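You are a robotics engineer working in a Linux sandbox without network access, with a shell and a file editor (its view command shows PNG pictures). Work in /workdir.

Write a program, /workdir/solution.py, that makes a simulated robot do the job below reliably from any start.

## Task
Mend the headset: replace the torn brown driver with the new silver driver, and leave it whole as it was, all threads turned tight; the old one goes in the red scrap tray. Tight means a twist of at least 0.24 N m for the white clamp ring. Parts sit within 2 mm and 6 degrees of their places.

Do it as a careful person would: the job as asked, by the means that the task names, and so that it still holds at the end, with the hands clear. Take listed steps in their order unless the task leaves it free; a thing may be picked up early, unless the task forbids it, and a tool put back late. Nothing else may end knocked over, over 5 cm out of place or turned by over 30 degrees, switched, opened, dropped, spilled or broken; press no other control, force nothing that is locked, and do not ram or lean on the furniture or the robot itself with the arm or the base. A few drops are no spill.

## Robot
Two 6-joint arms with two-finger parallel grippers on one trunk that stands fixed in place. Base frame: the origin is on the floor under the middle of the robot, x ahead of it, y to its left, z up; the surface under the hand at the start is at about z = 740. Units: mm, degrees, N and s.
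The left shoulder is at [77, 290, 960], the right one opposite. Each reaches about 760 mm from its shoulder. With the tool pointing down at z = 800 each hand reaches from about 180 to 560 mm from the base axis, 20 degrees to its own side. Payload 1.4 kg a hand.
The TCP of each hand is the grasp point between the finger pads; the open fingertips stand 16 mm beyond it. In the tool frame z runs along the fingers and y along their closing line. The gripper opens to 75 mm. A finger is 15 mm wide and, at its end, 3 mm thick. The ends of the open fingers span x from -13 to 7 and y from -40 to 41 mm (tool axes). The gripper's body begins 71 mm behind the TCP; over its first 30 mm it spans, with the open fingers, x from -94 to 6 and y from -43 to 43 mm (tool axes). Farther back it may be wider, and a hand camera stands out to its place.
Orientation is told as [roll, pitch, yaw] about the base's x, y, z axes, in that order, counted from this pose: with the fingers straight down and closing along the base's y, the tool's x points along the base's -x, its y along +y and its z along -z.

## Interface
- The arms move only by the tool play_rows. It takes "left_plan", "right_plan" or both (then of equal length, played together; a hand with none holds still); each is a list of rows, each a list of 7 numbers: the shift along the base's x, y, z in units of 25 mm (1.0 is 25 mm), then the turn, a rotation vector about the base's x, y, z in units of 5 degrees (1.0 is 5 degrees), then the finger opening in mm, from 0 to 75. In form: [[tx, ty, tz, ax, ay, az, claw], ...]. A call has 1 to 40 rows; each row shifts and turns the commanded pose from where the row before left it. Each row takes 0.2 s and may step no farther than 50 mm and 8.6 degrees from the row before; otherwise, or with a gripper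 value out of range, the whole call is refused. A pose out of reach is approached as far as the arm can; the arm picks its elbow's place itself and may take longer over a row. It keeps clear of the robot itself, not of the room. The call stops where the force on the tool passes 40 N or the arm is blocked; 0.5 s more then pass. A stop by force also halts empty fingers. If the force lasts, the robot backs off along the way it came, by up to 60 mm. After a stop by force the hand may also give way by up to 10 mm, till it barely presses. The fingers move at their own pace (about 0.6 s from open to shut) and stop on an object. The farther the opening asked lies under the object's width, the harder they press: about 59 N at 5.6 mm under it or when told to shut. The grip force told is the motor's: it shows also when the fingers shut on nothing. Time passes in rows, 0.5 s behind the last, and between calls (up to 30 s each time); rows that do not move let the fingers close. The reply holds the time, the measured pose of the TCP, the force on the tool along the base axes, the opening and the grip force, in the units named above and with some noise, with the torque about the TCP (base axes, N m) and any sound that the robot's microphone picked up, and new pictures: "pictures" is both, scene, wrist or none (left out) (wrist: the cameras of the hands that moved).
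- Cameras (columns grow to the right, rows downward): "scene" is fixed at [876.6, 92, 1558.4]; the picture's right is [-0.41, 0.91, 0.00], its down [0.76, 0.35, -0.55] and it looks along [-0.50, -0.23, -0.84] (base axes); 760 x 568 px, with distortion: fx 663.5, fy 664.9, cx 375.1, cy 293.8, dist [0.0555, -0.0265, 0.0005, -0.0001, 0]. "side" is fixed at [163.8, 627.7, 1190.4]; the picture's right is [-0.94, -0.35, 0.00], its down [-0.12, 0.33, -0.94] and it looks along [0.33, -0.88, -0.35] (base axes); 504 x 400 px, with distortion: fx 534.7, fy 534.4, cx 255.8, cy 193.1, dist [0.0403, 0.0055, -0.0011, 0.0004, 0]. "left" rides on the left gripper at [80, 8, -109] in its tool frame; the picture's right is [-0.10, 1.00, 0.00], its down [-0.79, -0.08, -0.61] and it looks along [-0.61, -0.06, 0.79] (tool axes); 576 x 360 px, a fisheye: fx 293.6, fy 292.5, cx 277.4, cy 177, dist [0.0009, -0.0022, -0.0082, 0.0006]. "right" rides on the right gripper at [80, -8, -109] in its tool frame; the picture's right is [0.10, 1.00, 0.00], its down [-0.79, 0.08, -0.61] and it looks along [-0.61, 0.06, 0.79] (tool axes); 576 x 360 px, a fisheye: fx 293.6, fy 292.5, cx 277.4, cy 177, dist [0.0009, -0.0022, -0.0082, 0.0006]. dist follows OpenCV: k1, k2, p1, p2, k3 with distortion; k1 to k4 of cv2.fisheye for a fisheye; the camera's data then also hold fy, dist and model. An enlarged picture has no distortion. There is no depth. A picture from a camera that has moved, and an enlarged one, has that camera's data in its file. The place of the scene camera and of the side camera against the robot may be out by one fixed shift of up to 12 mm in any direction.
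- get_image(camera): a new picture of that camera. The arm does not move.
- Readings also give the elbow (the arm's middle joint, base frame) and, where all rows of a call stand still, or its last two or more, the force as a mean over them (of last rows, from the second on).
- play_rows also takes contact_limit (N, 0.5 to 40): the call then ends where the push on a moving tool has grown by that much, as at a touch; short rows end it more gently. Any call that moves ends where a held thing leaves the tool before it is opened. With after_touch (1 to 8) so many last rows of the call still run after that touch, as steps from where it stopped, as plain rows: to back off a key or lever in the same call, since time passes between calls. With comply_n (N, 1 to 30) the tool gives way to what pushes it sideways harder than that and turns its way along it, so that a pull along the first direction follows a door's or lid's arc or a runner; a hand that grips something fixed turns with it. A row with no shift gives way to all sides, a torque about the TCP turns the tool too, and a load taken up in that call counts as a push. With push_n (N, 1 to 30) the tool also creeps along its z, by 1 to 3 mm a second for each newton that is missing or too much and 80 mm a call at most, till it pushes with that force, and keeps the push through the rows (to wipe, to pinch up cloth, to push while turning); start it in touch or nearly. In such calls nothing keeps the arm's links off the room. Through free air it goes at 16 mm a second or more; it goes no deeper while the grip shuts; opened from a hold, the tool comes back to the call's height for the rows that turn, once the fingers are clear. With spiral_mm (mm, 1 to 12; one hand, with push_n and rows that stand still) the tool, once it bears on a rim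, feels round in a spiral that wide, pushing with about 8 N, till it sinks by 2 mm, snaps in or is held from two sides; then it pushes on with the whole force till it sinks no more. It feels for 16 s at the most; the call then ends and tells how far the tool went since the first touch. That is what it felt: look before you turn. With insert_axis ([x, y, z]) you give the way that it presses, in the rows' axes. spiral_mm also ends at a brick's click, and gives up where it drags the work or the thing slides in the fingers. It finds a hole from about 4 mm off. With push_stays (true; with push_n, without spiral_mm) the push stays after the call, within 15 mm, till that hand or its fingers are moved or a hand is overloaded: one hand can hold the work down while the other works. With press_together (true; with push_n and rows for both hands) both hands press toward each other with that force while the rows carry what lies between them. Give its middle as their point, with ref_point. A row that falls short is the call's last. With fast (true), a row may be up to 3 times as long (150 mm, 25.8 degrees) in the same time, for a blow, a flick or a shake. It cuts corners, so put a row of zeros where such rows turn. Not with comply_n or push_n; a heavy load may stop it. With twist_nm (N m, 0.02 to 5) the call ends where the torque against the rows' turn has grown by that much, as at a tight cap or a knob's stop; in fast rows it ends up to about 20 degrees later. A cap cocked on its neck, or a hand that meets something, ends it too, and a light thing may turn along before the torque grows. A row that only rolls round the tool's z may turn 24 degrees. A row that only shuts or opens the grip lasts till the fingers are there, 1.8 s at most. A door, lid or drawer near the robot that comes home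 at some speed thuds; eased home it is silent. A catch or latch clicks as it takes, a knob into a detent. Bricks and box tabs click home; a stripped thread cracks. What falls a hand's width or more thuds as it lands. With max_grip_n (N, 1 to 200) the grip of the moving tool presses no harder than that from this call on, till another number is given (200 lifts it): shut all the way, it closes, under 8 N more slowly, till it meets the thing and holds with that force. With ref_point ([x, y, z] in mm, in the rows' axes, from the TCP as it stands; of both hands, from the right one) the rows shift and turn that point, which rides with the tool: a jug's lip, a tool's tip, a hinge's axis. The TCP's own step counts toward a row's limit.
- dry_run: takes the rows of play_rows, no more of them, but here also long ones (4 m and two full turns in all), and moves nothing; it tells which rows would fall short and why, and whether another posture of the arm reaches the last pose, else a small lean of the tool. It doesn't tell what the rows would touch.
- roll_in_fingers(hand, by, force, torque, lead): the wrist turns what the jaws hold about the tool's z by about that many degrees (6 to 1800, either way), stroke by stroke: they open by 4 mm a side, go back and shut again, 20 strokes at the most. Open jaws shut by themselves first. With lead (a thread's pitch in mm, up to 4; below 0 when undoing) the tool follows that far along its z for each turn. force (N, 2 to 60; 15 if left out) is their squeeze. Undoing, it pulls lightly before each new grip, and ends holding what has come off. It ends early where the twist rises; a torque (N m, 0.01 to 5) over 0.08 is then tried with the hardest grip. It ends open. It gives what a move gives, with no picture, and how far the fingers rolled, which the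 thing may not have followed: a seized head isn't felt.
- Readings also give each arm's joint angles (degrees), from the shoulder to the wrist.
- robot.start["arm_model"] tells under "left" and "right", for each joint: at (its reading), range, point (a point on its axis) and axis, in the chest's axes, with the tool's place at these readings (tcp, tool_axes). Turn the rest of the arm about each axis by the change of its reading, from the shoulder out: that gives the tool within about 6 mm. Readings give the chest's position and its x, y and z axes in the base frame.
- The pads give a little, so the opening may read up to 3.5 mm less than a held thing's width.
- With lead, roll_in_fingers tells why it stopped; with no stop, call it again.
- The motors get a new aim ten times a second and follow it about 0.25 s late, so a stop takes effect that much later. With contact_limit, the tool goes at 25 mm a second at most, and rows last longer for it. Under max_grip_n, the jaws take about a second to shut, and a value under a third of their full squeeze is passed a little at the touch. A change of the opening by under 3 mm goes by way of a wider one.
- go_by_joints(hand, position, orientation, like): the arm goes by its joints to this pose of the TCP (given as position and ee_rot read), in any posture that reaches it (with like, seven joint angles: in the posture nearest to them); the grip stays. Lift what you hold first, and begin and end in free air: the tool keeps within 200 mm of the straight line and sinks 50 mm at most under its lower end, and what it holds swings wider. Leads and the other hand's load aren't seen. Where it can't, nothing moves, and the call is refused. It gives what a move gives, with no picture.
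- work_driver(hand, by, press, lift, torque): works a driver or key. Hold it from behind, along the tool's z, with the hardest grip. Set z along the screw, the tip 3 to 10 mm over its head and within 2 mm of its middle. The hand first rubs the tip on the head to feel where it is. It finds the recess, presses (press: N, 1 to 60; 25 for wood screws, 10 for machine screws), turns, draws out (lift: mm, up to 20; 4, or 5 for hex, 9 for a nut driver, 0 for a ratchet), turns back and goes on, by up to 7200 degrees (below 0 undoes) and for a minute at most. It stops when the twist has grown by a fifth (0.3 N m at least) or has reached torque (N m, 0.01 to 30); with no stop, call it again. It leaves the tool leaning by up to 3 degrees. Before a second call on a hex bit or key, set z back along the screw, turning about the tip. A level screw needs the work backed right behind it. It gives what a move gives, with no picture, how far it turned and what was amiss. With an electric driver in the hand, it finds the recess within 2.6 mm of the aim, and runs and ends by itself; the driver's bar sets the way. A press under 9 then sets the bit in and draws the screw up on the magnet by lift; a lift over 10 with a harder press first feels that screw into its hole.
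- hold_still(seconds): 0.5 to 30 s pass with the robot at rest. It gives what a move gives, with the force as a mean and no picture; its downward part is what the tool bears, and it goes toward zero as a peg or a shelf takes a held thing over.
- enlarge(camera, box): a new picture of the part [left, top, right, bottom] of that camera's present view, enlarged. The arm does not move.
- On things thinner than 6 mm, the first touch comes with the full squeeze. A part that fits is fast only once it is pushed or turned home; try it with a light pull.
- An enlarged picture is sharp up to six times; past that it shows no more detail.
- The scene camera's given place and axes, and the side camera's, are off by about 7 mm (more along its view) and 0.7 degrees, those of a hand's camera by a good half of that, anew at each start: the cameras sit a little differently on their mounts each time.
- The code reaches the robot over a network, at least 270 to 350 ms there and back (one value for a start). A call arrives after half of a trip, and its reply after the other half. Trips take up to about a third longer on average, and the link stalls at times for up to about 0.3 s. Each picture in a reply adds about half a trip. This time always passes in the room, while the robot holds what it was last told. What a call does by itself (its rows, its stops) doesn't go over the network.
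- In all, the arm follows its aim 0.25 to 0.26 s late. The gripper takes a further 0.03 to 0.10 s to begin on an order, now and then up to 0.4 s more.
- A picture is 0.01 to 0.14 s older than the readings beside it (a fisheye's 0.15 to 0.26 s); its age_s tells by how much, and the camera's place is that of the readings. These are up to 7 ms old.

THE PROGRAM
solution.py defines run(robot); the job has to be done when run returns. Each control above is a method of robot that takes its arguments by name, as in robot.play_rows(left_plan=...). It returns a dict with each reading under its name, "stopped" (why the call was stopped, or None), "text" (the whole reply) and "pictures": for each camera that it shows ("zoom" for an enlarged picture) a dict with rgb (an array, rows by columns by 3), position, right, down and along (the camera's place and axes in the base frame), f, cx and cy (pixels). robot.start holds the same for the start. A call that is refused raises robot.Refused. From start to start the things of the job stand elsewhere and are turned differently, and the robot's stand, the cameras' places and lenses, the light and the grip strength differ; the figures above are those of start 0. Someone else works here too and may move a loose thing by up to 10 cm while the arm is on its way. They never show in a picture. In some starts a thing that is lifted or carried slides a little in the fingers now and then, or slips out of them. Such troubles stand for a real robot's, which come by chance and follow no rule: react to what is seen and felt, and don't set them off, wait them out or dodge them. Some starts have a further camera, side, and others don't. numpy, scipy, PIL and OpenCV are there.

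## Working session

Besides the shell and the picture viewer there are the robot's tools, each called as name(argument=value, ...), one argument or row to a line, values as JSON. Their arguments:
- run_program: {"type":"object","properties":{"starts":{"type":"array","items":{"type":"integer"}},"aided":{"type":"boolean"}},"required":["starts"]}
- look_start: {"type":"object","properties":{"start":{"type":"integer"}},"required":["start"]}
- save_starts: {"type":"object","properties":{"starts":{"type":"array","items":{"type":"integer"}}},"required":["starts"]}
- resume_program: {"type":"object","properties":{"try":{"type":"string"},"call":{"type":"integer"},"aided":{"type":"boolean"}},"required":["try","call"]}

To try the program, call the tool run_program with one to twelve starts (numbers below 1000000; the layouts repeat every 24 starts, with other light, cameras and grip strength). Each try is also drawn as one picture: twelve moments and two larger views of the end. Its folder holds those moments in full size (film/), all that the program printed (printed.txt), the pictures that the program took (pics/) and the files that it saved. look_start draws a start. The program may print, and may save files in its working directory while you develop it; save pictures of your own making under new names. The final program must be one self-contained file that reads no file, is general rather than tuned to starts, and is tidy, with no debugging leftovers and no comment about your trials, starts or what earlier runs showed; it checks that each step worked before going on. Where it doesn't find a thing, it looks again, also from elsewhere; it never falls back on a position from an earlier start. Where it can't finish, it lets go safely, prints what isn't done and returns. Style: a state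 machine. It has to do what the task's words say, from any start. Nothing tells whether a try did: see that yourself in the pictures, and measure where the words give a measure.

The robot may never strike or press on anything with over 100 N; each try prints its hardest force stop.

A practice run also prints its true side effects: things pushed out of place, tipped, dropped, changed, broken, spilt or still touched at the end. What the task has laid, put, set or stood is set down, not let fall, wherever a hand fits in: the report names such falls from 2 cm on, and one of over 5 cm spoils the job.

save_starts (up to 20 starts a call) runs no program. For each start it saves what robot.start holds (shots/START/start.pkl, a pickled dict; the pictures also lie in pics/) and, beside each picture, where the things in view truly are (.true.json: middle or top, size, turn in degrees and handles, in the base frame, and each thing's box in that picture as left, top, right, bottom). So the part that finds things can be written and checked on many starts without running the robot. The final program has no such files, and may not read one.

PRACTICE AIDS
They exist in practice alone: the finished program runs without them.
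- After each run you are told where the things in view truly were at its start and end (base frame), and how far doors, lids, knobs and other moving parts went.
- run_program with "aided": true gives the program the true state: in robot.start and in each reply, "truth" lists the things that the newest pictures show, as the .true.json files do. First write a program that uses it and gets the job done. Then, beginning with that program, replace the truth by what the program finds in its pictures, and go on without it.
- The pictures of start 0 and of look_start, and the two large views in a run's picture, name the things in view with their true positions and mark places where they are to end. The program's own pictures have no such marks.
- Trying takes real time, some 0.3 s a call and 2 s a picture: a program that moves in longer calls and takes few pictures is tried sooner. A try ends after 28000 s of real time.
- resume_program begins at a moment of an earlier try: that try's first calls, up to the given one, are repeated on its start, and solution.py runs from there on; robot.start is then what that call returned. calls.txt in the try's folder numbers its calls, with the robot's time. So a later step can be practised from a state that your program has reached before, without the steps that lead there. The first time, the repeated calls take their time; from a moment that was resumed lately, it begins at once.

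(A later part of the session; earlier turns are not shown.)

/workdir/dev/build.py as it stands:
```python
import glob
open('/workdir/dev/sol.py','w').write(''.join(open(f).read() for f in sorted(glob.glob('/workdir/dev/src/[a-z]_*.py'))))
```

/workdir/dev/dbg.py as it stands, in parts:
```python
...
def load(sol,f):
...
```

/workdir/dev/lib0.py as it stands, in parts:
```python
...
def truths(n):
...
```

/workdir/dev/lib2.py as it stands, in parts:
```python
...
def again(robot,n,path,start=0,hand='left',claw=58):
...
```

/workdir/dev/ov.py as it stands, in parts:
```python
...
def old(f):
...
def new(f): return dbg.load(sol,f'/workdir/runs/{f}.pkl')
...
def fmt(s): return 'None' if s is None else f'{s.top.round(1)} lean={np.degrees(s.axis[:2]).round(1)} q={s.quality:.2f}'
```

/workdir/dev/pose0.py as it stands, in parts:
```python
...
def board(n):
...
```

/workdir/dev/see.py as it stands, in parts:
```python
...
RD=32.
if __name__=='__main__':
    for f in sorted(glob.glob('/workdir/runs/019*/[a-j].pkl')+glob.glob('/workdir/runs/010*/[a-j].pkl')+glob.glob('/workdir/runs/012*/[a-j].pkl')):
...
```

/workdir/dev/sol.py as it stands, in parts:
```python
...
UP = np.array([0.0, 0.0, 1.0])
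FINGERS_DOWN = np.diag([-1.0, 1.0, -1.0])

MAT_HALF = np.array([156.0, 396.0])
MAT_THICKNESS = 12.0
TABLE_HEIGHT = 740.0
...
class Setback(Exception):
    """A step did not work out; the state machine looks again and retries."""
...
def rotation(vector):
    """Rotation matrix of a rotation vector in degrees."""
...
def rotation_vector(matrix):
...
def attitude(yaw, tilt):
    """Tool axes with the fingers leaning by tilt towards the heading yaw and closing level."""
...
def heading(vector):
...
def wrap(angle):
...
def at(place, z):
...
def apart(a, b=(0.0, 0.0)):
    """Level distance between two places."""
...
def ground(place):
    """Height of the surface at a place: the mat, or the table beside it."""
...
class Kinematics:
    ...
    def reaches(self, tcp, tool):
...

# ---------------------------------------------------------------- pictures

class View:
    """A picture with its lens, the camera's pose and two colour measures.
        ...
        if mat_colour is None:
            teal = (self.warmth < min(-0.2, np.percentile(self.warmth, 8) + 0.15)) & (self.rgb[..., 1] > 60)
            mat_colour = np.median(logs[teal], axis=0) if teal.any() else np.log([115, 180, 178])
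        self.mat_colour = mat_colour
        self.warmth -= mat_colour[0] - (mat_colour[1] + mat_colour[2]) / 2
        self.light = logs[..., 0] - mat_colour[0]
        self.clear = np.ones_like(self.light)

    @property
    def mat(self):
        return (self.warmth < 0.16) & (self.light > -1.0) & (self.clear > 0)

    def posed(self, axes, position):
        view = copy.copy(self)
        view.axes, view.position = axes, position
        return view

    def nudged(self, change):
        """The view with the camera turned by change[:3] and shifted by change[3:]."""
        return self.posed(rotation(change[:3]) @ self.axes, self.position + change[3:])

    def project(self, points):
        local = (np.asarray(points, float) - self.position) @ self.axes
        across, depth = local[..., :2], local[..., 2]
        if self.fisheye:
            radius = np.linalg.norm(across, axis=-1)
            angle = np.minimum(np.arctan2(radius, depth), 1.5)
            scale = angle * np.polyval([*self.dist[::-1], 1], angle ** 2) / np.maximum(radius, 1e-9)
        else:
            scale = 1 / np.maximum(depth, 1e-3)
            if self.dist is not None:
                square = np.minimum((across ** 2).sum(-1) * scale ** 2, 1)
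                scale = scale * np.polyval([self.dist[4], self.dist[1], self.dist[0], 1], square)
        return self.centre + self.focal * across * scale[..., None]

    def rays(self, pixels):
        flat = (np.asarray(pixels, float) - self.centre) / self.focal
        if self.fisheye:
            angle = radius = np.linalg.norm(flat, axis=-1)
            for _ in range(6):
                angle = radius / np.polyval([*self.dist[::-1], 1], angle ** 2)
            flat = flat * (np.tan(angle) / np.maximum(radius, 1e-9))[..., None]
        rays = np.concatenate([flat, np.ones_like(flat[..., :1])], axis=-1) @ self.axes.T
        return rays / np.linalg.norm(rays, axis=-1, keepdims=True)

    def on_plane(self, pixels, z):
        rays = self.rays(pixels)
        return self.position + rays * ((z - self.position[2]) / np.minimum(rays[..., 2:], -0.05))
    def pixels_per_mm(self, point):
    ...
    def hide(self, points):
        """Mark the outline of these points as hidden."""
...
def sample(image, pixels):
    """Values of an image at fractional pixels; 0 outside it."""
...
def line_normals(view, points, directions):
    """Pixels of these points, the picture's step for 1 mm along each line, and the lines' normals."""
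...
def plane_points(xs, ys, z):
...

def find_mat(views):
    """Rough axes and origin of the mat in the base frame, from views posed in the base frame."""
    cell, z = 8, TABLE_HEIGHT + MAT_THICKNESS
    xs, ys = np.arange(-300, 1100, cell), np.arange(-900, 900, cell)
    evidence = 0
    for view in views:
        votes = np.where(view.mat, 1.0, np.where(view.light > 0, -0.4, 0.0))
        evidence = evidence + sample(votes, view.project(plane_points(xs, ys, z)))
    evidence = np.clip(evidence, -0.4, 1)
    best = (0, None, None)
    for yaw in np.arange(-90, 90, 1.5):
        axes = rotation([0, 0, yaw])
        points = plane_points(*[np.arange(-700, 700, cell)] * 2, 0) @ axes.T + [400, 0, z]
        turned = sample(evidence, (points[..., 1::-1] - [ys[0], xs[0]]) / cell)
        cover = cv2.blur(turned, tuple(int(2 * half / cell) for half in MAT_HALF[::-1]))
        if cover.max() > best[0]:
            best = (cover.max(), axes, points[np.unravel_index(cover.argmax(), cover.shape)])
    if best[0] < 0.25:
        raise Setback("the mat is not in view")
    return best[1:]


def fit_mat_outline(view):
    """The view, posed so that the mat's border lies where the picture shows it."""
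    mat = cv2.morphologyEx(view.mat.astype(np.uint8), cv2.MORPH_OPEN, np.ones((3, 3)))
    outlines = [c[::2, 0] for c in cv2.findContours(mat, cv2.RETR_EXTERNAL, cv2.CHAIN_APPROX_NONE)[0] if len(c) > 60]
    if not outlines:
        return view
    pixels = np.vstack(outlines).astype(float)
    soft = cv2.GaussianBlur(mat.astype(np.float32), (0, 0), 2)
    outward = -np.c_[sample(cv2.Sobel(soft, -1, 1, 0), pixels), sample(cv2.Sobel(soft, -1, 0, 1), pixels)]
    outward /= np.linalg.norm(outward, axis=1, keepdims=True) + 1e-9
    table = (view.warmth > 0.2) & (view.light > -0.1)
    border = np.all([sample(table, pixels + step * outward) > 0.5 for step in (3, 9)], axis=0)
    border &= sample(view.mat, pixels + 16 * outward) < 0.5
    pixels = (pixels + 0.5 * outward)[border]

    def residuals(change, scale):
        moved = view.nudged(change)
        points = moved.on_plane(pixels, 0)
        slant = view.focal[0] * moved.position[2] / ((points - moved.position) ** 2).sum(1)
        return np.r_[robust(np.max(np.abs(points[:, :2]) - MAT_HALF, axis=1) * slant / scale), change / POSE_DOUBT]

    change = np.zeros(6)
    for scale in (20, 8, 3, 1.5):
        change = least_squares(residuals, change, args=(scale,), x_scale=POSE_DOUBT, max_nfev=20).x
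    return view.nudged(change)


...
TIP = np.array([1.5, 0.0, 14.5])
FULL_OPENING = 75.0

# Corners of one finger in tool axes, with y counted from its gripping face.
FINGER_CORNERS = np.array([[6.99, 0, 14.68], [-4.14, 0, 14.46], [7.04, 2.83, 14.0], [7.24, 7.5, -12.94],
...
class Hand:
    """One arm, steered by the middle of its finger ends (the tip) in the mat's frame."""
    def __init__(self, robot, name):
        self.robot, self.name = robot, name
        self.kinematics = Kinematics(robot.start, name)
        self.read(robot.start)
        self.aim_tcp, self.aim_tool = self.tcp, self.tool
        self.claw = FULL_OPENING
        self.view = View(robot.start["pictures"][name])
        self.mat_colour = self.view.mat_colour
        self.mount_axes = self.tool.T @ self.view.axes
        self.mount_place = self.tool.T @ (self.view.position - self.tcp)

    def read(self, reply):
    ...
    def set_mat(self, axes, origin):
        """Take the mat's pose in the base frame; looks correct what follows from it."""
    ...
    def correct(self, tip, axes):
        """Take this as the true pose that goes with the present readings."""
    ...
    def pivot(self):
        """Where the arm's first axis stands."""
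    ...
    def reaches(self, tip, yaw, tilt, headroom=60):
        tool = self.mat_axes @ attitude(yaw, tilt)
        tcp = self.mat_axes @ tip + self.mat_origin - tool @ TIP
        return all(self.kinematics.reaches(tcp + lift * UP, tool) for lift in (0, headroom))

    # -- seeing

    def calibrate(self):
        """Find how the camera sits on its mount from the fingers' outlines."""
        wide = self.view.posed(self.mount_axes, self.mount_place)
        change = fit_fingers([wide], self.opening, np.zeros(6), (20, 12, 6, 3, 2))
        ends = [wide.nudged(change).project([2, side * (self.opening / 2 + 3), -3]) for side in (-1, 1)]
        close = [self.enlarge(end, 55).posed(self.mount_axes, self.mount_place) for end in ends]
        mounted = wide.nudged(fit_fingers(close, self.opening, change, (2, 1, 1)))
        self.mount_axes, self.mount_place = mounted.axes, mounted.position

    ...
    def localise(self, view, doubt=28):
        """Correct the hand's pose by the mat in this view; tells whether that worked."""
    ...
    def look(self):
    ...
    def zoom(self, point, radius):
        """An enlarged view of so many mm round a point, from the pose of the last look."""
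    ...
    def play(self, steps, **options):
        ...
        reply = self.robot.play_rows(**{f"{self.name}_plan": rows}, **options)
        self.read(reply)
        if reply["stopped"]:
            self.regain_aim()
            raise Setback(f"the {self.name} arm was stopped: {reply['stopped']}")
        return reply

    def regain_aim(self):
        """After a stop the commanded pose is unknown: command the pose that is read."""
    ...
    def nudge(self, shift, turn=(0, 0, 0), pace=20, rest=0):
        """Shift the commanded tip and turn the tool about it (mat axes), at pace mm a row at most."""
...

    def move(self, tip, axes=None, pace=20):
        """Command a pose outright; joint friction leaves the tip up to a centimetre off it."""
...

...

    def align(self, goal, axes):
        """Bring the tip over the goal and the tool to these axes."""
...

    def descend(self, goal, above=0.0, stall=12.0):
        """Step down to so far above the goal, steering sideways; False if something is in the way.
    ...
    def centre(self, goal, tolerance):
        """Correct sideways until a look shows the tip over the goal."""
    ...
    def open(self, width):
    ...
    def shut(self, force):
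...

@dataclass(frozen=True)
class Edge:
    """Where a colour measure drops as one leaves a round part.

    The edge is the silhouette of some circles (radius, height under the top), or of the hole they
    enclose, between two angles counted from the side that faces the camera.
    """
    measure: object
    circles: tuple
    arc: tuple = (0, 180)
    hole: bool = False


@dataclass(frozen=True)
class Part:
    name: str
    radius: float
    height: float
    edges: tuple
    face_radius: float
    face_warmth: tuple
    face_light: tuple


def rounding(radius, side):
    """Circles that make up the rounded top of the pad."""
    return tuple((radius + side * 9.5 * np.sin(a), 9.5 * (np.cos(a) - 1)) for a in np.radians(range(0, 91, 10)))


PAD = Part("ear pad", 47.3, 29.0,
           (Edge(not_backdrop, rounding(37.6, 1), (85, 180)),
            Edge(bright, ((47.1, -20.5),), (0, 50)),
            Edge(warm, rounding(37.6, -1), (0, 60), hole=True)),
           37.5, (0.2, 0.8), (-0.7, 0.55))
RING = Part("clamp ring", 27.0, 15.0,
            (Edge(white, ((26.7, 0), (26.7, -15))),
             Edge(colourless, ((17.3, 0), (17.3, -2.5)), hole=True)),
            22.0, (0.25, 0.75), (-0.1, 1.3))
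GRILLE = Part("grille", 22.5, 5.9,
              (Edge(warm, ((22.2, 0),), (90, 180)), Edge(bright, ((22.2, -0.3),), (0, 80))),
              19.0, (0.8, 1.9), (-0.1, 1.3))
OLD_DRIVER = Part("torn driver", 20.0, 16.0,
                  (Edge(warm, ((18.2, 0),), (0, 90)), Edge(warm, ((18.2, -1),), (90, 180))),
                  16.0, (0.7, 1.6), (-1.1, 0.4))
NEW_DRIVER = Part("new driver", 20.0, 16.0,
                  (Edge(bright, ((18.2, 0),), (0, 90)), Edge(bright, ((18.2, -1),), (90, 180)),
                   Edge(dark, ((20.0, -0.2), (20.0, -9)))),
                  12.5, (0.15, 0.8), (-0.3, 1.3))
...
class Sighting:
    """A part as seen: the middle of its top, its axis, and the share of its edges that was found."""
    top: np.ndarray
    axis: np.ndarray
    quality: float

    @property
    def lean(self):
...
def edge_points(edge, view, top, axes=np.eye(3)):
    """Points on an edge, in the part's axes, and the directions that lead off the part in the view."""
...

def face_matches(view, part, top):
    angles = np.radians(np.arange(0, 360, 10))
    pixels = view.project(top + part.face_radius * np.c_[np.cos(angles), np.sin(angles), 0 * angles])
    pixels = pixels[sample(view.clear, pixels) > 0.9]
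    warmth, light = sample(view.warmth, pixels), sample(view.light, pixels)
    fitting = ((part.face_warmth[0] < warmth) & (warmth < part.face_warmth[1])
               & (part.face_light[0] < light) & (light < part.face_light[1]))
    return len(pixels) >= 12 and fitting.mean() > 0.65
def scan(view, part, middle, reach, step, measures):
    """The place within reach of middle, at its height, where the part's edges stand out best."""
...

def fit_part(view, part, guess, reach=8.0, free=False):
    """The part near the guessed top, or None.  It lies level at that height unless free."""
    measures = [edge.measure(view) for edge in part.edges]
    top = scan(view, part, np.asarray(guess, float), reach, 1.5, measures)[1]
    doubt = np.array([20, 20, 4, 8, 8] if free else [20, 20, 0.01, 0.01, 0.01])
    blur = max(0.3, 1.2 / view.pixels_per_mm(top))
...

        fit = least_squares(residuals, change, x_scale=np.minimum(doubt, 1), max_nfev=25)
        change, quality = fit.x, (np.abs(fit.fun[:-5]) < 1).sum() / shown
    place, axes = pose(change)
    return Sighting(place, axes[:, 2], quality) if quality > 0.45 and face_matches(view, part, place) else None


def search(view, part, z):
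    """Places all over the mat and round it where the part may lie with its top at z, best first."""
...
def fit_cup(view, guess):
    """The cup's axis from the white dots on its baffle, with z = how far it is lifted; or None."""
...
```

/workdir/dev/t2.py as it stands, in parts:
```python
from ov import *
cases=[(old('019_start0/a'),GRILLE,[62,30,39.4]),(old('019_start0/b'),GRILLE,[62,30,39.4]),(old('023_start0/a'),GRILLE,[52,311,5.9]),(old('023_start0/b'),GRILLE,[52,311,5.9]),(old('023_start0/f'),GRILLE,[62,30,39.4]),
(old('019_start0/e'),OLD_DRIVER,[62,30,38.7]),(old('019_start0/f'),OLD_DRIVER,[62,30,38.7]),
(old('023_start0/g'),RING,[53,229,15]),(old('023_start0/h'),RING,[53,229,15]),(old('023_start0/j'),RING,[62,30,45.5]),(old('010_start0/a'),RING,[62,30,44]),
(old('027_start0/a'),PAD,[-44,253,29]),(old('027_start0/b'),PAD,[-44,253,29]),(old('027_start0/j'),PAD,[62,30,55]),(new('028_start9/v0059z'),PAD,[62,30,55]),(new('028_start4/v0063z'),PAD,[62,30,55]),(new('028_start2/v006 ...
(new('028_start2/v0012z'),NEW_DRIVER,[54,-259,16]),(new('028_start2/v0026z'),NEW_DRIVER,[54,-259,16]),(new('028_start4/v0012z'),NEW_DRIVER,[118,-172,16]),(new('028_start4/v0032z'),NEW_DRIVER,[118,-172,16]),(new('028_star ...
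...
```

View /workdir/dev/m.png

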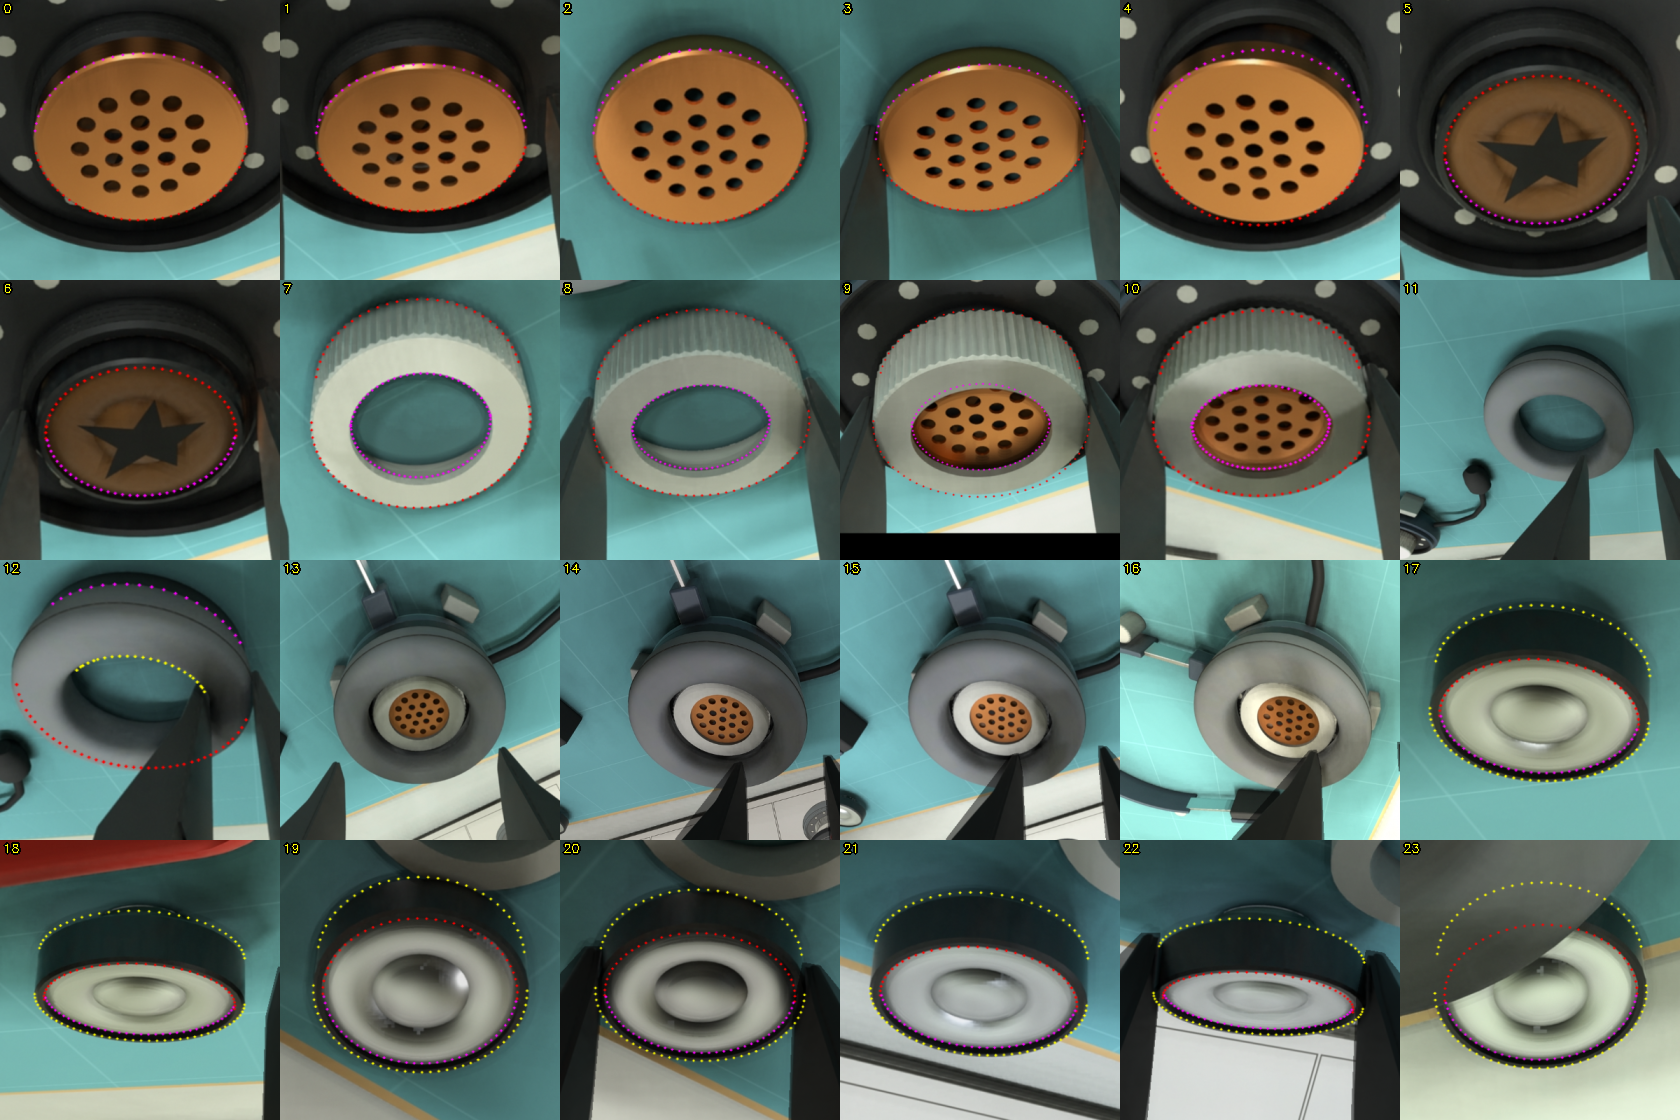

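```bash
cd /workdir/dev; cat > cal.py <<'E'
from ov import *
import dataclasses
def obs(view,part,top,window=1.5):
    blur=max(.3,1.2/view.pixels_per_mm(top)); offsets=np.linspace(-window,window,41); out=[]
    for k,edge in enumerate(part.edges):
        image=edge.measure(view); points,across=edge_points(edge,view,top); pixels,steps,_=line_normals(view,top+points,across)
        line=pixels[:,None]+offsets[:,None]*steps[:,None]
        drop=sample(image,line-blur*steps[:,None])-sample(image,line+blur*steps[:,None])
        w=np.maximum(drop-.8*drop.max(1,keepdims=True),0)+1e-9; w*=np.abs(offsets-offsets[drop.argmax(1),None])<1.5*blur
        d=w@offsets/w.sum(1); ok=(sample(view.clear,line).min(1)>.9)&(drop.max(1)>.1)
        for p,a,x in zip(points[ok],across[ok],d[ok]):
            j=0 if len(edge.circles)>2 else int(np.argmin([abs(p[2]-z) for r,z in edge.circles]))
            out.append(((k,j),p,a,x))
    return out
def calibrate(part,cases,iters=3,zprior=.5):
    """cases: (view, top, xy known)"""
    tops=[np.array(c[1],float) for c in cases]
    for i,c in enumerate(cases):
        if not c[2]: tops[i]=scan(c[0],part,tops[i],4,1.,[e.measure(c[0]) for e in part.edges])[1]
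    for it in range(iters):
        O=[obs(c[0],part,t,2.2 if it<1 else 1.2) for c,t in zip(cases,tops)]; keys=sorted({o[0] for x in O for o in x}); n=2*len(keys); A=[];b=[]
        for i,x in enumerate(O):
            for key,p,a,d in x:
                r=np.zeros(n+2*len(cases)); j=2*keys.index(key); r[j]=p[:2]@a[:2]/np.hypot(*p[:2]); r[j+1]=a[2]; r[n+2*i:n+2*i+2]=a[:2]; A.append(r); b.append(d)
        A=np.array(A);b=np.array(b); pri=np.r_[np.tile([3,zprior],len(keys)),np.repeat([.05 if c[2] else 5 for c in cases],2)]
        s=least_squares(lambda x:np.r_[(A@x-b)/.2,3*x/pri],np.zeros(len(pri)),loss='soft_l1').x
        for i in range(len(cases)): tops[i][:2]+=s[n+2*i:n+2*i+2]
        E=[]
        for k,e in enumerate(part.edges):
            C=[]
            for j,(r,z) in enumerate(e.circles):
                key=(k,0 if len(e.circles)>2 else j); d=s[2*keys.index(key):][:2] if key in keys else (0,0); C.append((round(float(r+d[0]),2),round(float(z+d[1]),2)))
            E.append(dataclasses.replace(e,circles=tuple(C)))
        part=dataclasses.replace(part,edges=tuple(E))
    print(part.name,[e.circles[:2] if len(e.circles)<3 else e.circles[0] for e in part.edges],'mad',np.median(np.abs(A@s-b)).round(2))
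    for c,t in zip(cases,tops): print('   ',np.round(c[1],1),t.round(1),fmt(fit_part(c[0],part,t)),'|',fmt(fit_part(c[0],part,t,free=True)))
    return part
if __name__=='__main__':
    cup=lambda v,z:(v,at(fit_cup(v,np.array([62,30,0.])),z),True)
    calibrate(GRILLE,[cup(old('019_start0/a'),39.4),cup(old('019_start0/b'),39.4),(old('023_start0/a'),[52,311,5.9],0),(old('023_start0/b'),[52,311,5.9],0)])
    calibrate(OLD_DRIVER,[cup(old('019_start0/e'),38.7),cup(old('019_start0/f'),38.7)])
    calibrate(RING,[(old('023_start0/g'),[53,229,15],0),(old('023_start0/h'),[53,229,15],0)]+[(new(f),[62,30,42],0) for f in('028_start9/v0059z','028_start4/v0063z','028_start2/v0062z')])
    calibrate(PAD,[(old('027_start0/a'),[-44,253,29],0),(old('027_start0/b'),[-44,253,29],0)]+[(new(f),[62,30,55],1) for f in('028_start9/v0059z','028_start4/v0063z','028_start2/v0062z')],zprior=2)
    calibrate(NEW_DRIVER,[(new(f'028_start{s}/v00{k:02d}z'),g,0) for s,g,ks in((2,[54,-259,16],(12,18,26,29)),(4,[118,-172,16],(12,18,29,32)),(9,[132,-199,16],(12,17,25,28))) for k in ks])
E
python3 cal.py
```

```text
grille [((22.05, 0.22),), ((22.27, -0.76),)] mad 0.16
    [64.3 32.6 39.4] [64.3 32.8 39.4] [64.3 33.  39.4] lean=[-0.  0.] q=1.00 | [63.5 33.4 40.5] lean=[ 0.1 -0.2] q=0.99
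    [64.  32.7 39.4] [64.1 32.7 39.4] [64.3 32.8 39.4] lean=[-0.  0.] q=0.96 | [64.  32.9 39.7] lean=[-0.8  0.2] q=0.93
    [ 52.  311.    5.9] [ 52.7 311.5   5.9] [ 52.7 311.5   5.9] lean=[ 0. -0.] q=0.96 | [ 52.7 311.5   5.8] lean=[ 0.4 -0.7] q=0.96
    [ 52.  311.    5.9] [ 52.  309.4   5.9] [ 52.  309.4   5.9] lean=[ 0. -0.] q=0.94 | [ 52.9 309.    4.9] lean=[0. 0.] q=0.97
torn driver [((18.36, 0.34),), ((18.61, -0.34),)] mad 0.09
    [63.8 31.7 38.7] [63.9 32.  38.7] [63.9 32.  38.7] lean=[ 0. -0.] q=0.99 | [63.9 32.1 38.7] lean=[0.5 0.1] q=1.00
    [63.7 31.7 38.7] [63.7 31.9 38.7] [63.7 32.  38.7] lean=[-0.  0.] q=1.00 | [63.6 32.1 38.8] lean=[-0.   0.3] q=1.00
clamp ring [((26.9, -0.55), (27.19, -15.38)), ((17.53, -0.33), (17.65, -1.88))] mad 0.07
    [ 53 229  15] [ 54.2 229.2  15. ] [ 54.2 229.2  15. ] lean=[ 0. -0.] q=0.76 | [ 54.4 229.2  14.8] lean=[ 0.2 -0.1] q=0.77
    [ 53 229  15] [ 53.9 228.8  15. ] [ 53.9 228.8  15. ] lean=[0. 0.] q=0.68 | [ 54.  228.8  14.9] lean=[-0.   0.2] q=0.69
    [62 30 42] [63.1 29.8 42. ] [63.1 29.8 42. ] lean=[-0.  0.] q=0.78 | [63.  30.  42.2] lean=[-0.1  0.1] q=0.78
    [62 30 42] [63.2 29.9 42. ] [63.2 29.9 42. ] lean=[-0.  0.] q=0.78 | [62.7 30.3 42.8] lean=[-0.1 -0.1] q=0.79
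    [62 30 42] [62.3 29.3 42. ] [62.3 29.3 42. ] lean=[ 0. -0.] q=0.78 | [62.3 29.1 41.7] lean=[ 0.5 -0.2] q=0.76
ear pad [(37.75, 2.65), ((46.75, -18.65),), (38.3, 2.4)] mad 0.1
    [-44 253  29] [-44.7 252.8  29. ] [-44.7 252.8  29. ] lean=[ 0. -0.] q=0.95 | [-44.6 252.8  28.8] lean=[0.1 0.1] q=0.95
    [-44 253  29] [-45.7 253.   29. ] [-45.7 252.9  29. ] lean=[0. 0.] q=0.84 | [-45.6 253.2  28.9] lean=[0.4 0.8] q=0.87
    [62 30 55] [62.1 30.  55. ] [62.4 30.2 55. ] lean=[0. 0.] q=0.58 | [62.4 30.4 55.2] lean=[0.4 0.2] q=0.58
    [62 30 55] [62.2 30.2 55. ] [62.5 30.4 55. ] lean=[-0.  0.] q=0.59 | [62.3 30.4 55.3] lean=[-0.4 -0.2] q=0.67
    [62 30 55] [62.4 30.  55. ] [62.5 30.1 55. ] lean=[0. 0.] q=0.64 | [62.6 30.2 55.2] lean=[ 0.2 -0.2] q=0.64
new driver [((17.93, 0.43),), ((18.13, -0.35),), ((19.48, 0.33), (19.67, -8.09))] mad 0.15
    [  54 -259   16] [  54.3 -258.8   16. ] [  54.3 -258.8   16. ] lean=[ 0. -0.] q=0.93 | [  54.  -258.7   16.3] lean=[ 0.5 -0.1] q=0.94
    [  54 -259   16] [  54.3 -258.7   16. ] [  54.3 -258.7   16. ] lean=[ 0. -0.] q=0.93 | [  54.7 -258.8   15.7] lean=[ 0.1 -0.1] q=0.94
    [  54 -259   16] [  53.9 -258.7   16. ] [  53.9 -258.7   16. ] lean=[-0. -0.] q=0.89 | [  54.9 -259.1   15.5] lean=[-0.3 -0. ] q=0.88
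    [  54 -259   16] [  53.3 -259.4   16. ] [  53.4 -259.4   16. ] lean=[-0. -0.] q=0.81 | [  55.6 -260.4   15. ] lean=[-0.8 -0.3] q=0.86
    [ 118 -172   16] [ 118.9 -171.4   16. ] [ 118.9 -171.4   16. ] lean=[0. 0.] q=0.68 | [ 117.9 -172.    17.4] lean=[1.  0.5] q=0.72
    [ 118 -172   16] [ 117.9 -172.1   16. ] [ 117.9 -172.1   16. ] lean=[0. 0.] q=0.68 | [ 117.7 -172.4   16.5] lean=[ 1.9 -0.1] q=0.69
    [ 118 -172   16] [ 117.6 -172.3   16. ] [ 117.7 -172.2   16. ] lean=[0. 0.] q=0.72 | [ 117.2 -172.6   16.6] lean=[1.1 0.6] q=0.69
    [ 118 -172   16] [ 118.5 -172.5   16. ] [ 118.5 -172.5   16. ] lean=[0. 0.] q=0.70 | [ 117.9 -173.    16.9] lean=[1.4 1.3] q=0.64
    [ 132 -199   16] [ 132.1 -198.9   16. ] [ 132.1 -198.9   16. ] lean=[-0. -0.] q=0.92 | [ 131.5 -199.2   16.4] lean=[0.1 0.1] q=0.92
    [ 132 -199   16] [ 132.  -199.1   16. ] [ 132.  -199.1   16. ] lean=[ 0. -0.] q=0.94 | [ 132.  -199.1   16. ] lean=[ 0.1 -0.1] q=0.92
    [ 132 -199   16] [ 132.4 -198.5   16. ] [ 132.4 -198.5   16. ] lean=[-0. -0.] q=0.85 | [ 132.6 -198.3   15.9] lean=[-0.8  0. ] q=0.85
    [ 132 -199   16] [ 132.4 -198.8   16. ] [ 132.5 -198.8   16. ] lean=[-0. -0.] q=0.90 | [ 133.2 -198.3   15.7] lean=[-1.   0.1] q=0.90
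```

```bash
cd /workdir/dev/src; python3 - <<'E'
s=open('c_parts.py').read()
a=s.index('@dataclass(frozen=True)\nclass Part:'); b=s.index('@dataclass\nclass Sighting')
s=s[:a]+'''@dataclass(frozen=True)
class Looks:
    """A part's edges, and the colour of a circle on its top."""
    edges: tuple
    face_radius: float
    face_warmth: tuple
    face_light: tuple


@dataclass(frozen=True, eq=False)
class Part:
    name: str
    radius: float
    height: float
    seat: float      # height of its top when it sits in the cup
    entry: float     # from this far above its seat on, it may meet the cup
    width: float     # what the fingers read when they hold it
    opening: float   # finger opening to go round it
    depth: float     # how far under its top the tip goes
    force: float
    looks: Looks
    aside: float = 0.0   # the grip's distance from its axis


def rounding(radius, side):
    """Circles that make up the rounded top of the pad."""
    return tuple((radius + side * 9.5 * np.sin(a), 9.5 * (np.cos(a) - 1)) for a in np.radians(range(0, 91, 10)))


PAD = Part("ear pad", radius=47.3, height=31.5, seat=57.5, entry=10, width=18.3, opening=40, depth=12.5, force=30, aside=38,
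           looks=Looks((Edge(not_backdrop, rounding(37.75, 1), (85, 180)),
                        Edge(bright, ((46.75, -21.2),), (0, 50)),
                        Edge(warm, rounding(38.3, -1), (0, 60), hole=True)),
                       37.5, (0.2, 0.8), (-0.7, 0.7)))
RING = Part("clamp ring", radius=27, height=15, seat=42.0, entry=11, width=52.9, opening=68, depth=8, force=30,
            looks=Looks((Edge(white, ((26.9, -0.4), (27.1, -15.2))),
                         Edge(colourless, ((17.5, -0.2), (17.6, -1.8)), hole=True)),
                        22.0, (0.25, 0.75), (-0.2, 1.3)))
GRILLE = Part("grille", radius=22.5, height=5.9, seat=39.4, entry=7.5, width=43.6, opening=58, depth=3.6, force=15,
              looks=Looks((Edge(warm, ((22.05, 0.2),), (90, 180)), Edge(bright, ((22.27, -0.75),), (0, 80))),
                          19.0, (0.8, 1.9), (-0.1, 1.3)))
OLD_DRIVER = Part("torn driver", radius=20, height=16, seat=38.7, entry=6, width=38.8, opening=54, depth=3.6, force=12,
                  looks=Looks((Edge(warm, ((18.35, 0.3),), (0, 90)), Edge(warm, ((18.6, -0.35),), (90, 180))),
                              16.0, (0.7, 1.6), (-1.1, 0.4)))
NEW_DRIVER = Part("new driver", radius=20, height=16, seat=38.7, entry=6, width=38.8, opening=54, depth=3.8, force=12,
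                  looks=Looks((Edge(bright, ((17.95, 0.4),), (0, 90)), Edge(bright, ((18.15, -0.35),), (90, 180)),
                               Edge(dark, ((19.5, 0.3), (19.7, -8.1)))),
                              12.5, (0.15, 0.8), (-0.3, 1.3)))
DRIVERS = (OLD_DRIVER, NEW_DRIVER)


'''+s[b:]
s=s.replace('''    """A part as seen: the middle of its top, its axis, and the share of its edges that was found."""
    top: np.ndarray
    axis: np.ndarray
    quality: float
''','''    """A part as seen: the middle of its top, its axis, and the line of sight to it.

    The distance along the line of sight is the least certain, so what is known of the part's place
    is used to fix it.
    """
    top: np.ndarray
    axis: np.ndarray
    ray: np.ndarray
    quality: float

    def at_height(self, z):
        return self.top + self.ray * (z - self.top[2]) / self.ray[2]

    def over(self, place):
        """The point of the line of sight that lies nearest to the vertical through a place."""
        return self.top + self.ray * ((place - self.top)[:2] @ self.ray[:2]) / (self.ray[:2] @ self.ray[:2])
''')
s=s.replace('part.edges','part.looks.edges').replace('part.face_radius','looks.face_radius').replace('part.face_warmth','looks.face_warmth').replace('part.face_light','looks.face_light')
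s=s.replace('''def face_matches(view, part, top):
    angles = np.radians(np.arange(0, 360, 10))
    pixels = view.project(top + looks.face_radius * np.c_[np.cos(angles), np.sin(angles), 0 * angles])
''','''def face_matches(view, looks, top, axes=np.eye(3)):
    pixels = view.project(top + looks.face_radius * CIRCLE @ axes.T)
''')
s=s.replace('''def fit_part(view, part, guess, reach=8.0, free=False):
    """The part near the guessed top, or None.  It lies level at that height unless free."""''','''def fit_part(view, part, guess, reach=9.0):
    """The part, with its top within reach of the guess, or None."""''')
s=s.replace('doubt = np.array([20, 20, 4, 8, 8] if free else [20, 20, 0.01, 0.01, 0.01])','doubt = np.array([20, 20, 4, 8, 8])').replace('x_scale=np.minimum(doubt, 1), ','')
s=s.replace('''    return Sighting(place, axes[:, 2], quality) if quality > 0.45 and face_matches(view, part, place) else None
''','''    if quality < 0.42 or not face_matches(view, part.looks, place, axes):
        return None
    return Sighting(place, axes[:, 2], (place - view.position) / np.linalg.norm(place - view.position), quality)
''').replace('face_matches(view, part, top)','face_matches(view, part.looks, top)')
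s+='''
TRAY_HALF, TRAY_HEIGHT, TRAY_FLOOR = np.array([55.0, 42.5]), 22.0, 4.0


def find_tray(view):
    """The middle of the red tray, or None.  Its footprint is red both at its foot and at its rim."""
    logs = np.log(cv2.GaussianBlur(view.rgb.astype(np.float32), (0, 0), 1) + 4)
    red = (view.warmth > 0.75) & (logs[..., 0] - 2 * logs[..., 1] + logs[..., 2] > 0.25)
    votes = np.where(red, 1.0, -1.0) * view.clear

    def evidence(points):
        return np.min([sample(votes, view.project(points + z * UP)) for z in (1, TRAY_HEIGHT - 1)], axis=0)

    middle = np.zeros(3)
    for reach, cell in ((520, 8), (110, 2.5)):
        score, _, middle = best_rectangle(evidence, TRAY_HALF - 2, middle, reach, cell)
    return middle if score > 0.3 else None

'''
open('c_parts.py','w').write(s)

s=open('a_base.py').read()
s=s.replace('''FINGERS_DOWN = np.diag([-1.0, 1.0, -1.0])
''','''FINGERS_DOWN = np.diag([-1.0, 1.0, -1.0])
CIRCLE = np.array([[np.cos(angle), np.sin(angle), 0] for angle in np.radians(range(0, 360, 10))])
''')
a=s.index('def find_mat(views):'); b=s.index('def fit_mat_outline')
s=s[:a]+'''def best_rectangle(evidence, half, middle, reach, cell):
    """Mean evidence, axes and middle of the level rectangle that covers the most evidence."""
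    square = plane_points(*[np.arange(-reach, reach, cell)] * 2, 0)
    best = (-np.inf, None, None)
    for yaw in range(-90, 90, 3):
        axes = rotation([0, 0, yaw])
        points = middle + square @ axes.T
        cover = cv2.blur(evidence(points), tuple(int(side / cell) * 2 + 1 for side in half[::-1]), borderType=cv2.BORDER_CONSTANT)
        if cover.max() > best[0]:
            best = (cover.max(), axes, points[np.unravel_index(cover.argmax(), cover.shape)])
    return best


def find_mat(views):
    """Rough axes and origin of the mat in the base frame, from views posed in the base frame."""
    votes = [np.where(view.mat, 1.0, np.where(view.light > 0, -0.4, 0.0)) for view in views]

    def evidence(points):
        return np.clip(sum(sample(vote, view.project(points)) for vote, view in zip(votes, views)), -0.4, 1)

    score, axes, origin = best_rectangle(evidence, MAT_HALF, np.array([400, 0, TABLE_HEIGHT + MAT_THICKNESS]), 750, 8)
    if score < 0.25:
        raise Setback("the mat is not in view")
    return axes, origin


'''+s[b:]
open('a_base.py','w').write(s)

s=open('b_hand.py').read()
s=s.replace('''        self.claw = FULL_OPENING
''','''        self.claw = FULL_OPENING
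        self.grip = None
        self.reach_known = {}
''')
s=s.replace('''        return all(self.kinematics.reaches(tcp + lift * UP, tool) for lift in (0, headroom))
''','''        return all(self.kinematics.reaches(tcp + lift * UP, tool) for lift in (0, headroom))

    def reaches_out(self, place, tilt):
        """Whether the arm can work at a place with the tool leaning straight outward."""
        key = (round(apart(place, self.pivot) / 8), round(place[2] / 15), round(tilt))
        if key not in self.reach_known:
            self.reach_known[key] = self.reaches(place, self.outward(place), tilt)
        return self.reach_known[key]

    def least_tilt(self, place):
        return next((tilt for tilt in range(LEAST_TILT, 46, 2) if self.reaches_out(place, tilt)), np.inf)
''')
s=s.replace('FULL_OPENING = 75.0\n','FULL_OPENING = 75.0\nLEAST_TILT = 12\n')
s=s.replace('''        self.read(reply)
        if reply["stopped"]:
            self.regain_aim()
            raise Setback(f"the {self.name} arm was stopped: {reply['stopped']}")
''','''        self.read(reply)
        if reply["stopped"] or "out of reach" in reply["text"]:
            self.regain_aim()
            raise Setback(f"the {self.name} arm was stopped: {reply['stopped'] or 'out of reach'}")
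''')
a=s.index('    def move(self'); b=s.index('    def align(')
s=s[:a]+'''    @property
    def lag(self):
        """How far the tip is read from where it is commanded."""
        return self.mat_axes.T @ (self.read_tip - self.aim_tcp - self.aim_tool @ TIP)

    def move(self, tip, axes, pace=20):
        """Command a pose outright; joint friction leaves the tip up to a centimetre off it."""
        self.nudge(tip - self.tip + self.lag, rotation_vector(axes @ (self.axes_fix @ self.aim_tool).T), pace, rest=1)

    def relax(self):
        """Bring the command near to where the arm stands, so that it neither pushes nor creeps."""
        self.nudge(0.75 * self.lag, 0.75 * self.axes_fix @ rotation_vector(self.tool @ self.aim_tool.T))

    def rise_to(self, z, pace=10):
        for _ in range(5):
            if self.tip[2] > z - 2:
                return
            self.nudge(max(z - self.tip[2] + self.lag[2] + 6, 4) * UP, pace=pace)
        raise Setback(f"the {self.name} hand does not come up")

    def hover(self, tip, axes, clearance):
        """Travel with the tip over the height clearance, come down to this pose and look."""
        height = max(tip[2] + 16, clearance + 10)
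        self.rise_to(clearance)
        self.move(at(tip, height), axes)
        self.nudge((tip[2] - 7 - height) * UP, pace=11, rest=1)
        if not self.look():
            self.nudge(15 * UP, rest=1)
            if not self.look():
                raise Setback(f"the {self.name} hand does not see the mat's grid")

'''+s[b:]
open('b_hand.py','w').write(s)
E
cat > d_job.py <<'E'

# ---------------------------------------------------------------- room on the mat

class Room:
    """A map of where the mat is bare."""

    CELL = 4
    POINTS = plane_points(np.arange(-156, 157, CELL), np.arange(-396, 397, CELL), 0)

    def __init__(self):
        self.bare = np.zeros(self.POINTS.shape[:2], bool)

    def near(self, place, radius):
        return np.linalg.norm(self.POINTS[..., :2] - place[:2], axis=-1) < radius

    def add(self, view):
        self.bare |= sample(view.mat, view.project(self.POINTS)) > 0.5

    def revise(self, view, place, radius):
        """Believe this view, round a place, over what was seen before."""
        pixels = view.project(self.POINTS)
        shown = self.near(place, radius) & (sample(view.clear, pixels) > 0.9)
        self.bare[shown] = sample(view.mat, pixels)[shown] > 0.5

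    def mark(self, place, radius, bare):
        self.bare[self.near(place, radius)] = bare

    def clearances(self):
        bare = cv2.medianBlur(self.bare.astype(np.uint8), 3)
        return self.CELL * cv2.distanceTransform(np.pad(bare, 1), cv2.DIST_L2, 5)[1:-1, 1:-1]

    def clearance(self, place):
        return float(sample(self.clearances(), self.cells(place[None]))[0])

    def cells(self, points):
        return (points[..., 1::-1] + MAT_HALF[::-1]) / self.CELL

    def crowding(self, points):
        """The share of these points that lies on something other than the mat or the table."""
        return float(sample(~self.bare, self.cells(points)).mean())

    def spot(self, radius, cost, allowed):
        """The allowed place with this much room that costs least; more room counts in its favour."""
        places, clearances = self.POINTS[::2, ::2].reshape(-1, 3), self.clearances()[::2, ::2].ravel()
        costs = [cost(place) - 4 * min(room, radius + 15) if room >= radius else np.inf
                 for place, room in zip(places, clearances)]
        for index in np.argsort(costs)[:np.isfinite(costs).sum()]:
            if allowed(places[index]):
                return places[index]
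        raise Setback("there is no free spot within reach")


# ---------------------------------------------------------------- picking and placing

TRAVEL_HEIGHT = 68
REST_HEIGHT = 215
HEADSET_HEIGHT = 34
THREAD_RISE = 3.5
MOST_SEATING_TILT = 20
TIGHT_TWIST = 0.5


@dataclass
class Grip:
    """A part in the fingers: its top from the tip in tool axes, as it is and as the camera puts it."""
    part: Part
    tilt: float
    offset: np.ndarray
    seen_offset: np.ndarray


class Bench:
    """The two hands, what is known of the things on the mat, and the skills to move them."""

    def __init__(self, robot):
        self.robot = robot
        self.hands = [Hand(robot, name) for name in ("left", "right")]
        self.located = False
        self.worker, self.helper = self.hands
        self.room = Room()
        self.cup = None
        self.tilt = LEAST_TILT
        self.places = {}

    # -- looking

    def locate_hands(self):
        """Find the mat, and each hand's true pose over it."""
        left, right = self.hands
        axes, origin = find_mat([View(self.robot.get_image(camera=name)["pictures"][name])
                                 for name in ("scene", "left", "right")])
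        for hand in self.hands:
            hand.set_mat(axes, origin)
            hand.calibrate()
            if not hand.localise(hand.view, doubt=80):
                raise Setback(f"the {hand.name} hand does not see the mat's grid")
            self.room.add(hand.view)
        axes = rotation([0, 0, heading(left.read_tip - right.read_tip) - heading(left.tip - right.tip)])
        origin = np.mean([hand.read_tip - axes @ hand.tip for hand in self.hands], axis=0)
        for hand in self.hands:
            pose = hand.tip, hand.axes
            hand.set_mat(axes, origin)
            hand.correct(*pose)
        self.located = True

    def rest(self, hand):
        """Draw a hand back, up and to its own side, from where it overlooks the mat."""
        ahead, inward = heading(hand.mat_axes[0]), hand.outward((0, 0))
        for yaw in np.linspace(ahead, inward, 12):
            tip = at(hand.pivot + 240 * rotation([0, 0, yaw])[:, 0], REST_HEIGHT)
            if abs(tip[1]) < MAT_HALF[1] - 55 and tip[0] < 40:
                break
        if np.linalg.norm(tip - hand.tip) > 25:
            hand.rise_to(TRAVEL_HEIGHT)
            hand.claw = FULL_OPENING
            hand.move(tip, attitude(np.clip(heading(-tip), yaw - 30, yaw + 30), LEAST_TILT), pace=25)

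    def other(self, hand):
        return self.hands[hand is self.hands[0]]

    def survey(self):
        """Map the bare mat anew from both hands' rest poses."""
        self.room = Room()
        for hand in self.hands:
            self.rest(hand)
        for hand in self.hands:
            if hand.look():
                self.room.add(hand.view)

    def overviews(self, hint):
        """Look from one place after another, nearest to the hint first; yields the hand that looks."""
        for hand in sorted(self.hands, key=lambda hand: apart(hand.pivot, hint)):
            self.rest(hand)
            if hand.look():
                yield hand
        targets = plane_points([-60, 90], [-300, -150, 0, 150, 300], 0).reshape(-1, 3)
        for target in sorted(targets, key=lambda target: apart(target, hint)):
            hand = min(self.hands, key=lambda hand: apart(hand.pivot, target))
            yaw = hand.outward(target)
            tip = at(hand.pivot + min(apart(hand.pivot, target) - 90, 400) * rotation([0, 0, yaw])[:, 0], 140)
            if hand.reaches(tip, yaw, LEAST_TILT, headroom=0):
                self.rest(self.other(hand))
                hand.move(tip, attitude(yaw, LEAST_TILT))
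                if hand.look():
                    yield hand

    @staticmethod
    def spy(hand, part, z):
        """The part's top, if the hand's last view shows it anywhere at about this height."""
        for place in search(hand.view, part, z)[:3]:
            seen = fit_part(hand.zoom(place, part.radius + 25), part, place)
            if seen and abs(seen.top[2] - z) < 20:
                return seen.at_height(z)
        return None

    def find(self, part):
        """Where a loose part lies: where it was last seen, or else by a search."""
        top, sure = self.places.get(part, (np.zeros(3), False))
        if not sure:
            views = (self.spy(hand, part, part.height) for hand in self.overviews(top))
            top = next((top for top in views if top is not None), None)
            if top is None:
                raise Setback(f"the {part.name} is not to be seen")
            self.places[part] = top, True
        return top

    def find_tray(self):
        for hand in self.overviews(self.helper.pivot):
            tray = find_tray(hand.view)
            if tray is not None:
                return tray
        raise Setback("the scrap tray is not to be seen")

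    def see_cup(self, hand):
        """Zoom in on the cup and take its axis anew if its dots show; gives the view and its lift."""
        view = hand.zoom(at(self.cup, 38), 52)
        cup = fit_cup(view, self.cup)
        if cup is None:
            return view, None
        self.cup = at(cup, 0)
        return view, cup[2]

    def see_on_cup(self, hand, part):
        view = hand.zoom(at(self.cup, 48), 62) if part is PAD else self.see_cup(hand)[0]
        return fit_part(view, part, at(self.cup, part.seat + 1))

    def see_held(self, hand):
        """Follow a part that has slid in the fingers; one that has tipped is gripped anew."""
        grip = hand.grip
        top = hand.tip + hand.axes @ grip.offset
        seen = fit_part(hand.zoom(top - 4 * UP, grip.part.radius + 12), grip.part, top)
        if seen is None or seen.lean > 7:
            raise Setback(f"the {grip.part.name} does not sit level in the fingers")
        slide = seen.top - hand.tip - hand.axes @ grip.seen_offset
        if np.linalg.norm(np.cross(slide, seen.ray)) > 0.5 or np.linalg.norm(slide) > 3:
            grip.offset = grip.offset + hand.axes.T @ slide
            grip.seen_offset = grip.seen_offset + hand.axes.T @ slide

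    # -- gripping

    @staticmethod
    def grip_point(part, top, axes, depth):
        """Where the tip goes; a little past the axis, as a leaning finger is lowest at its near corner."""
        ahead = np.cross(axes[:, 1], UP)
        return top + part.aside * axes[:, 1] + 1.5 * ahead - depth * UP

    def close_on(self, hand, part, see, axes, tilt, depth, tolerance):
        """From a hover, go down round the part that see() finds and shut on it."""
        goal = self.grip_point(part, see(), axes, depth)
        hand.align(goal, axes)
        hand.descend(goal, above=depth + 9)
        hand.look()
        top = see()
        goal = self.grip_point(part, top, axes, depth)
        hand.descend(goal, above=depth + 3.5)
        if not hand.centre(goal, tolerance):
            raise Setback(f"the fingers do not come over the {part.name}")
        hand.descend(goal, stall=3)
        if hand.tip[2] > top[2] - 0.5 * depth or apart(hand.tip, goal) > 3.5:
            raise Setback(f"the fingers do not get round the {part.name}")
        hand.relax()
        hand.shut(part.force)
        if abs(hand.opening - part.width) > 2.5:
            raise Setback(f"the fingers read {hand.opening:.1f} mm on the {part.name}")
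        hand.look()
        seen = fit_part(hand.zoom(top - 4 * UP, part.radius + 12), part, top)
        if seen is None or seen.lean > 6:
            raise Setback(f"the {part.name} has tipped in the fingers")
        offsets = [hand.axes.T @ (point - hand.tip) for point in (seen.at_height(top[2]), seen.top)]
        return Grip(part, tilt, *offsets)

    def free_yaw(self, hand, part, top, tilt):
        """The heading, within reach, at which the fingers have the most room round a part."""
        self.room.mark(top, part.radius + 4, True)
        half = part.opening / 2
        prints = np.vstack([plane_points(range(-10, 23, 4), part.aside + side * (half + np.arange(0, 10, 3)), 0)
                            for side in (-1, 1)])
        outward = hand.outward(top)

        def cost(turn):
            return 200 * self.room.crowding(top + prints @ rotation([0, 0, outward + turn]).T) + abs(turn) / 3

        turns = sorted(range(-75, 76, 15), key=cost)
        return outward + next((turn for turn in turns if hand.reaches(top, outward + turn, tilt, 40)), 0)

    def pick_up(self, hand, part, tilt, depth):
        """Take a loose part from where it lies."""
        self.rest(self.other(hand))
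        top = self.find(part)

        def see():
            guess = self.places[part][0]
            seen = fit_part(hand.zoom(guess - 4 * UP, part.radius + 18), part, guess, reach=12)
            if seen is None:
                moved = self.spy(hand, part, part.height)
                self.places[part] = (guess, False) if moved is None else (moved, True)
                raise Setback(f"the {part.name} is no longer where it was")
            self.places[part] = seen.at_height(part.height + ground(guess)), True
            return self.places[part][0]

        hand.claw = part.opening
        yaw = hand.outward(top)
        hand.hover(self.grip_point(part, top, attitude(yaw, tilt), -30), attitude(yaw, tilt), TRAVEL_HEIGHT)
        top = see()
        self.room.add(hand.view)
        best = self.free_yaw(hand, part, top, tilt)
        axes = attitude(best, tilt)
        if abs(best - yaw) > 5:
            hand.hover(self.grip_point(part, top, axes, -30), axes, 0)
        hand.grip = self.close_on(hand, part, see, axes, tilt, depth, tolerance=2.5)

    def hover_over_cup(self, part, yaw=0, aside=0.0):
        hand = self.worker
        self.rest(self.helper)
        axes = attitude(hand.outward(self.cup) + yaw, self.tilt)
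        clearance = TRAVEL_HEIGHT if apart(hand.tip, self.cup) > 15 else part.seat + 10
        hand.hover(at(self.cup, part.seat + 24) + aside * axes[:, 1], axes, clearance)
        return axes

    def take_off(self, part):
        """Lift a part off the cup; None if it is not there, False if the headset comes up with it."""
        hand = self.worker
        hand.claw = 45 if part in DRIVERS else part.opening
        axes = self.hover_over_cup(part, aside=part.aside)
        sightings = [self.see_on_cup(hand, part)]
        if sightings[0] is None:
            return None

        def see():
            seen = sightings.pop() if sightings else self.see_on_cup(hand, part)
            if seen is None:
                raise Setback(f"the {part.name} is out of sight")
            if part is PAD:
                self.cup = at(seen.at_height(part.seat), 0)
            top = seen.over(self.cup)
            return top if seen.lean > 3 or top[2] > part.seat + 1.5 else seen.at_height(part.seat)

        grip = self.close_on(hand, part, see, axes, self.tilt, part.depth, tolerance=1.2 if part in DRIVERS else 2.5)
        gripped = hand.tip
        hand.rise_to(gripped[2] + (24 if part is PAD else 9), pace=5)
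        hand.look()
        lift = self.see_cup(hand)[1]
        if lift is None or lift > 2:
            hand.descend(gripped, stall=4)
            self.let_go(hand, part.opening, part.seat + 14)
            return False
        hand.grip = grip
        self.places[part] = self.cup, False
        return True

    @staticmethod
    def let_go(hand, opening, height):
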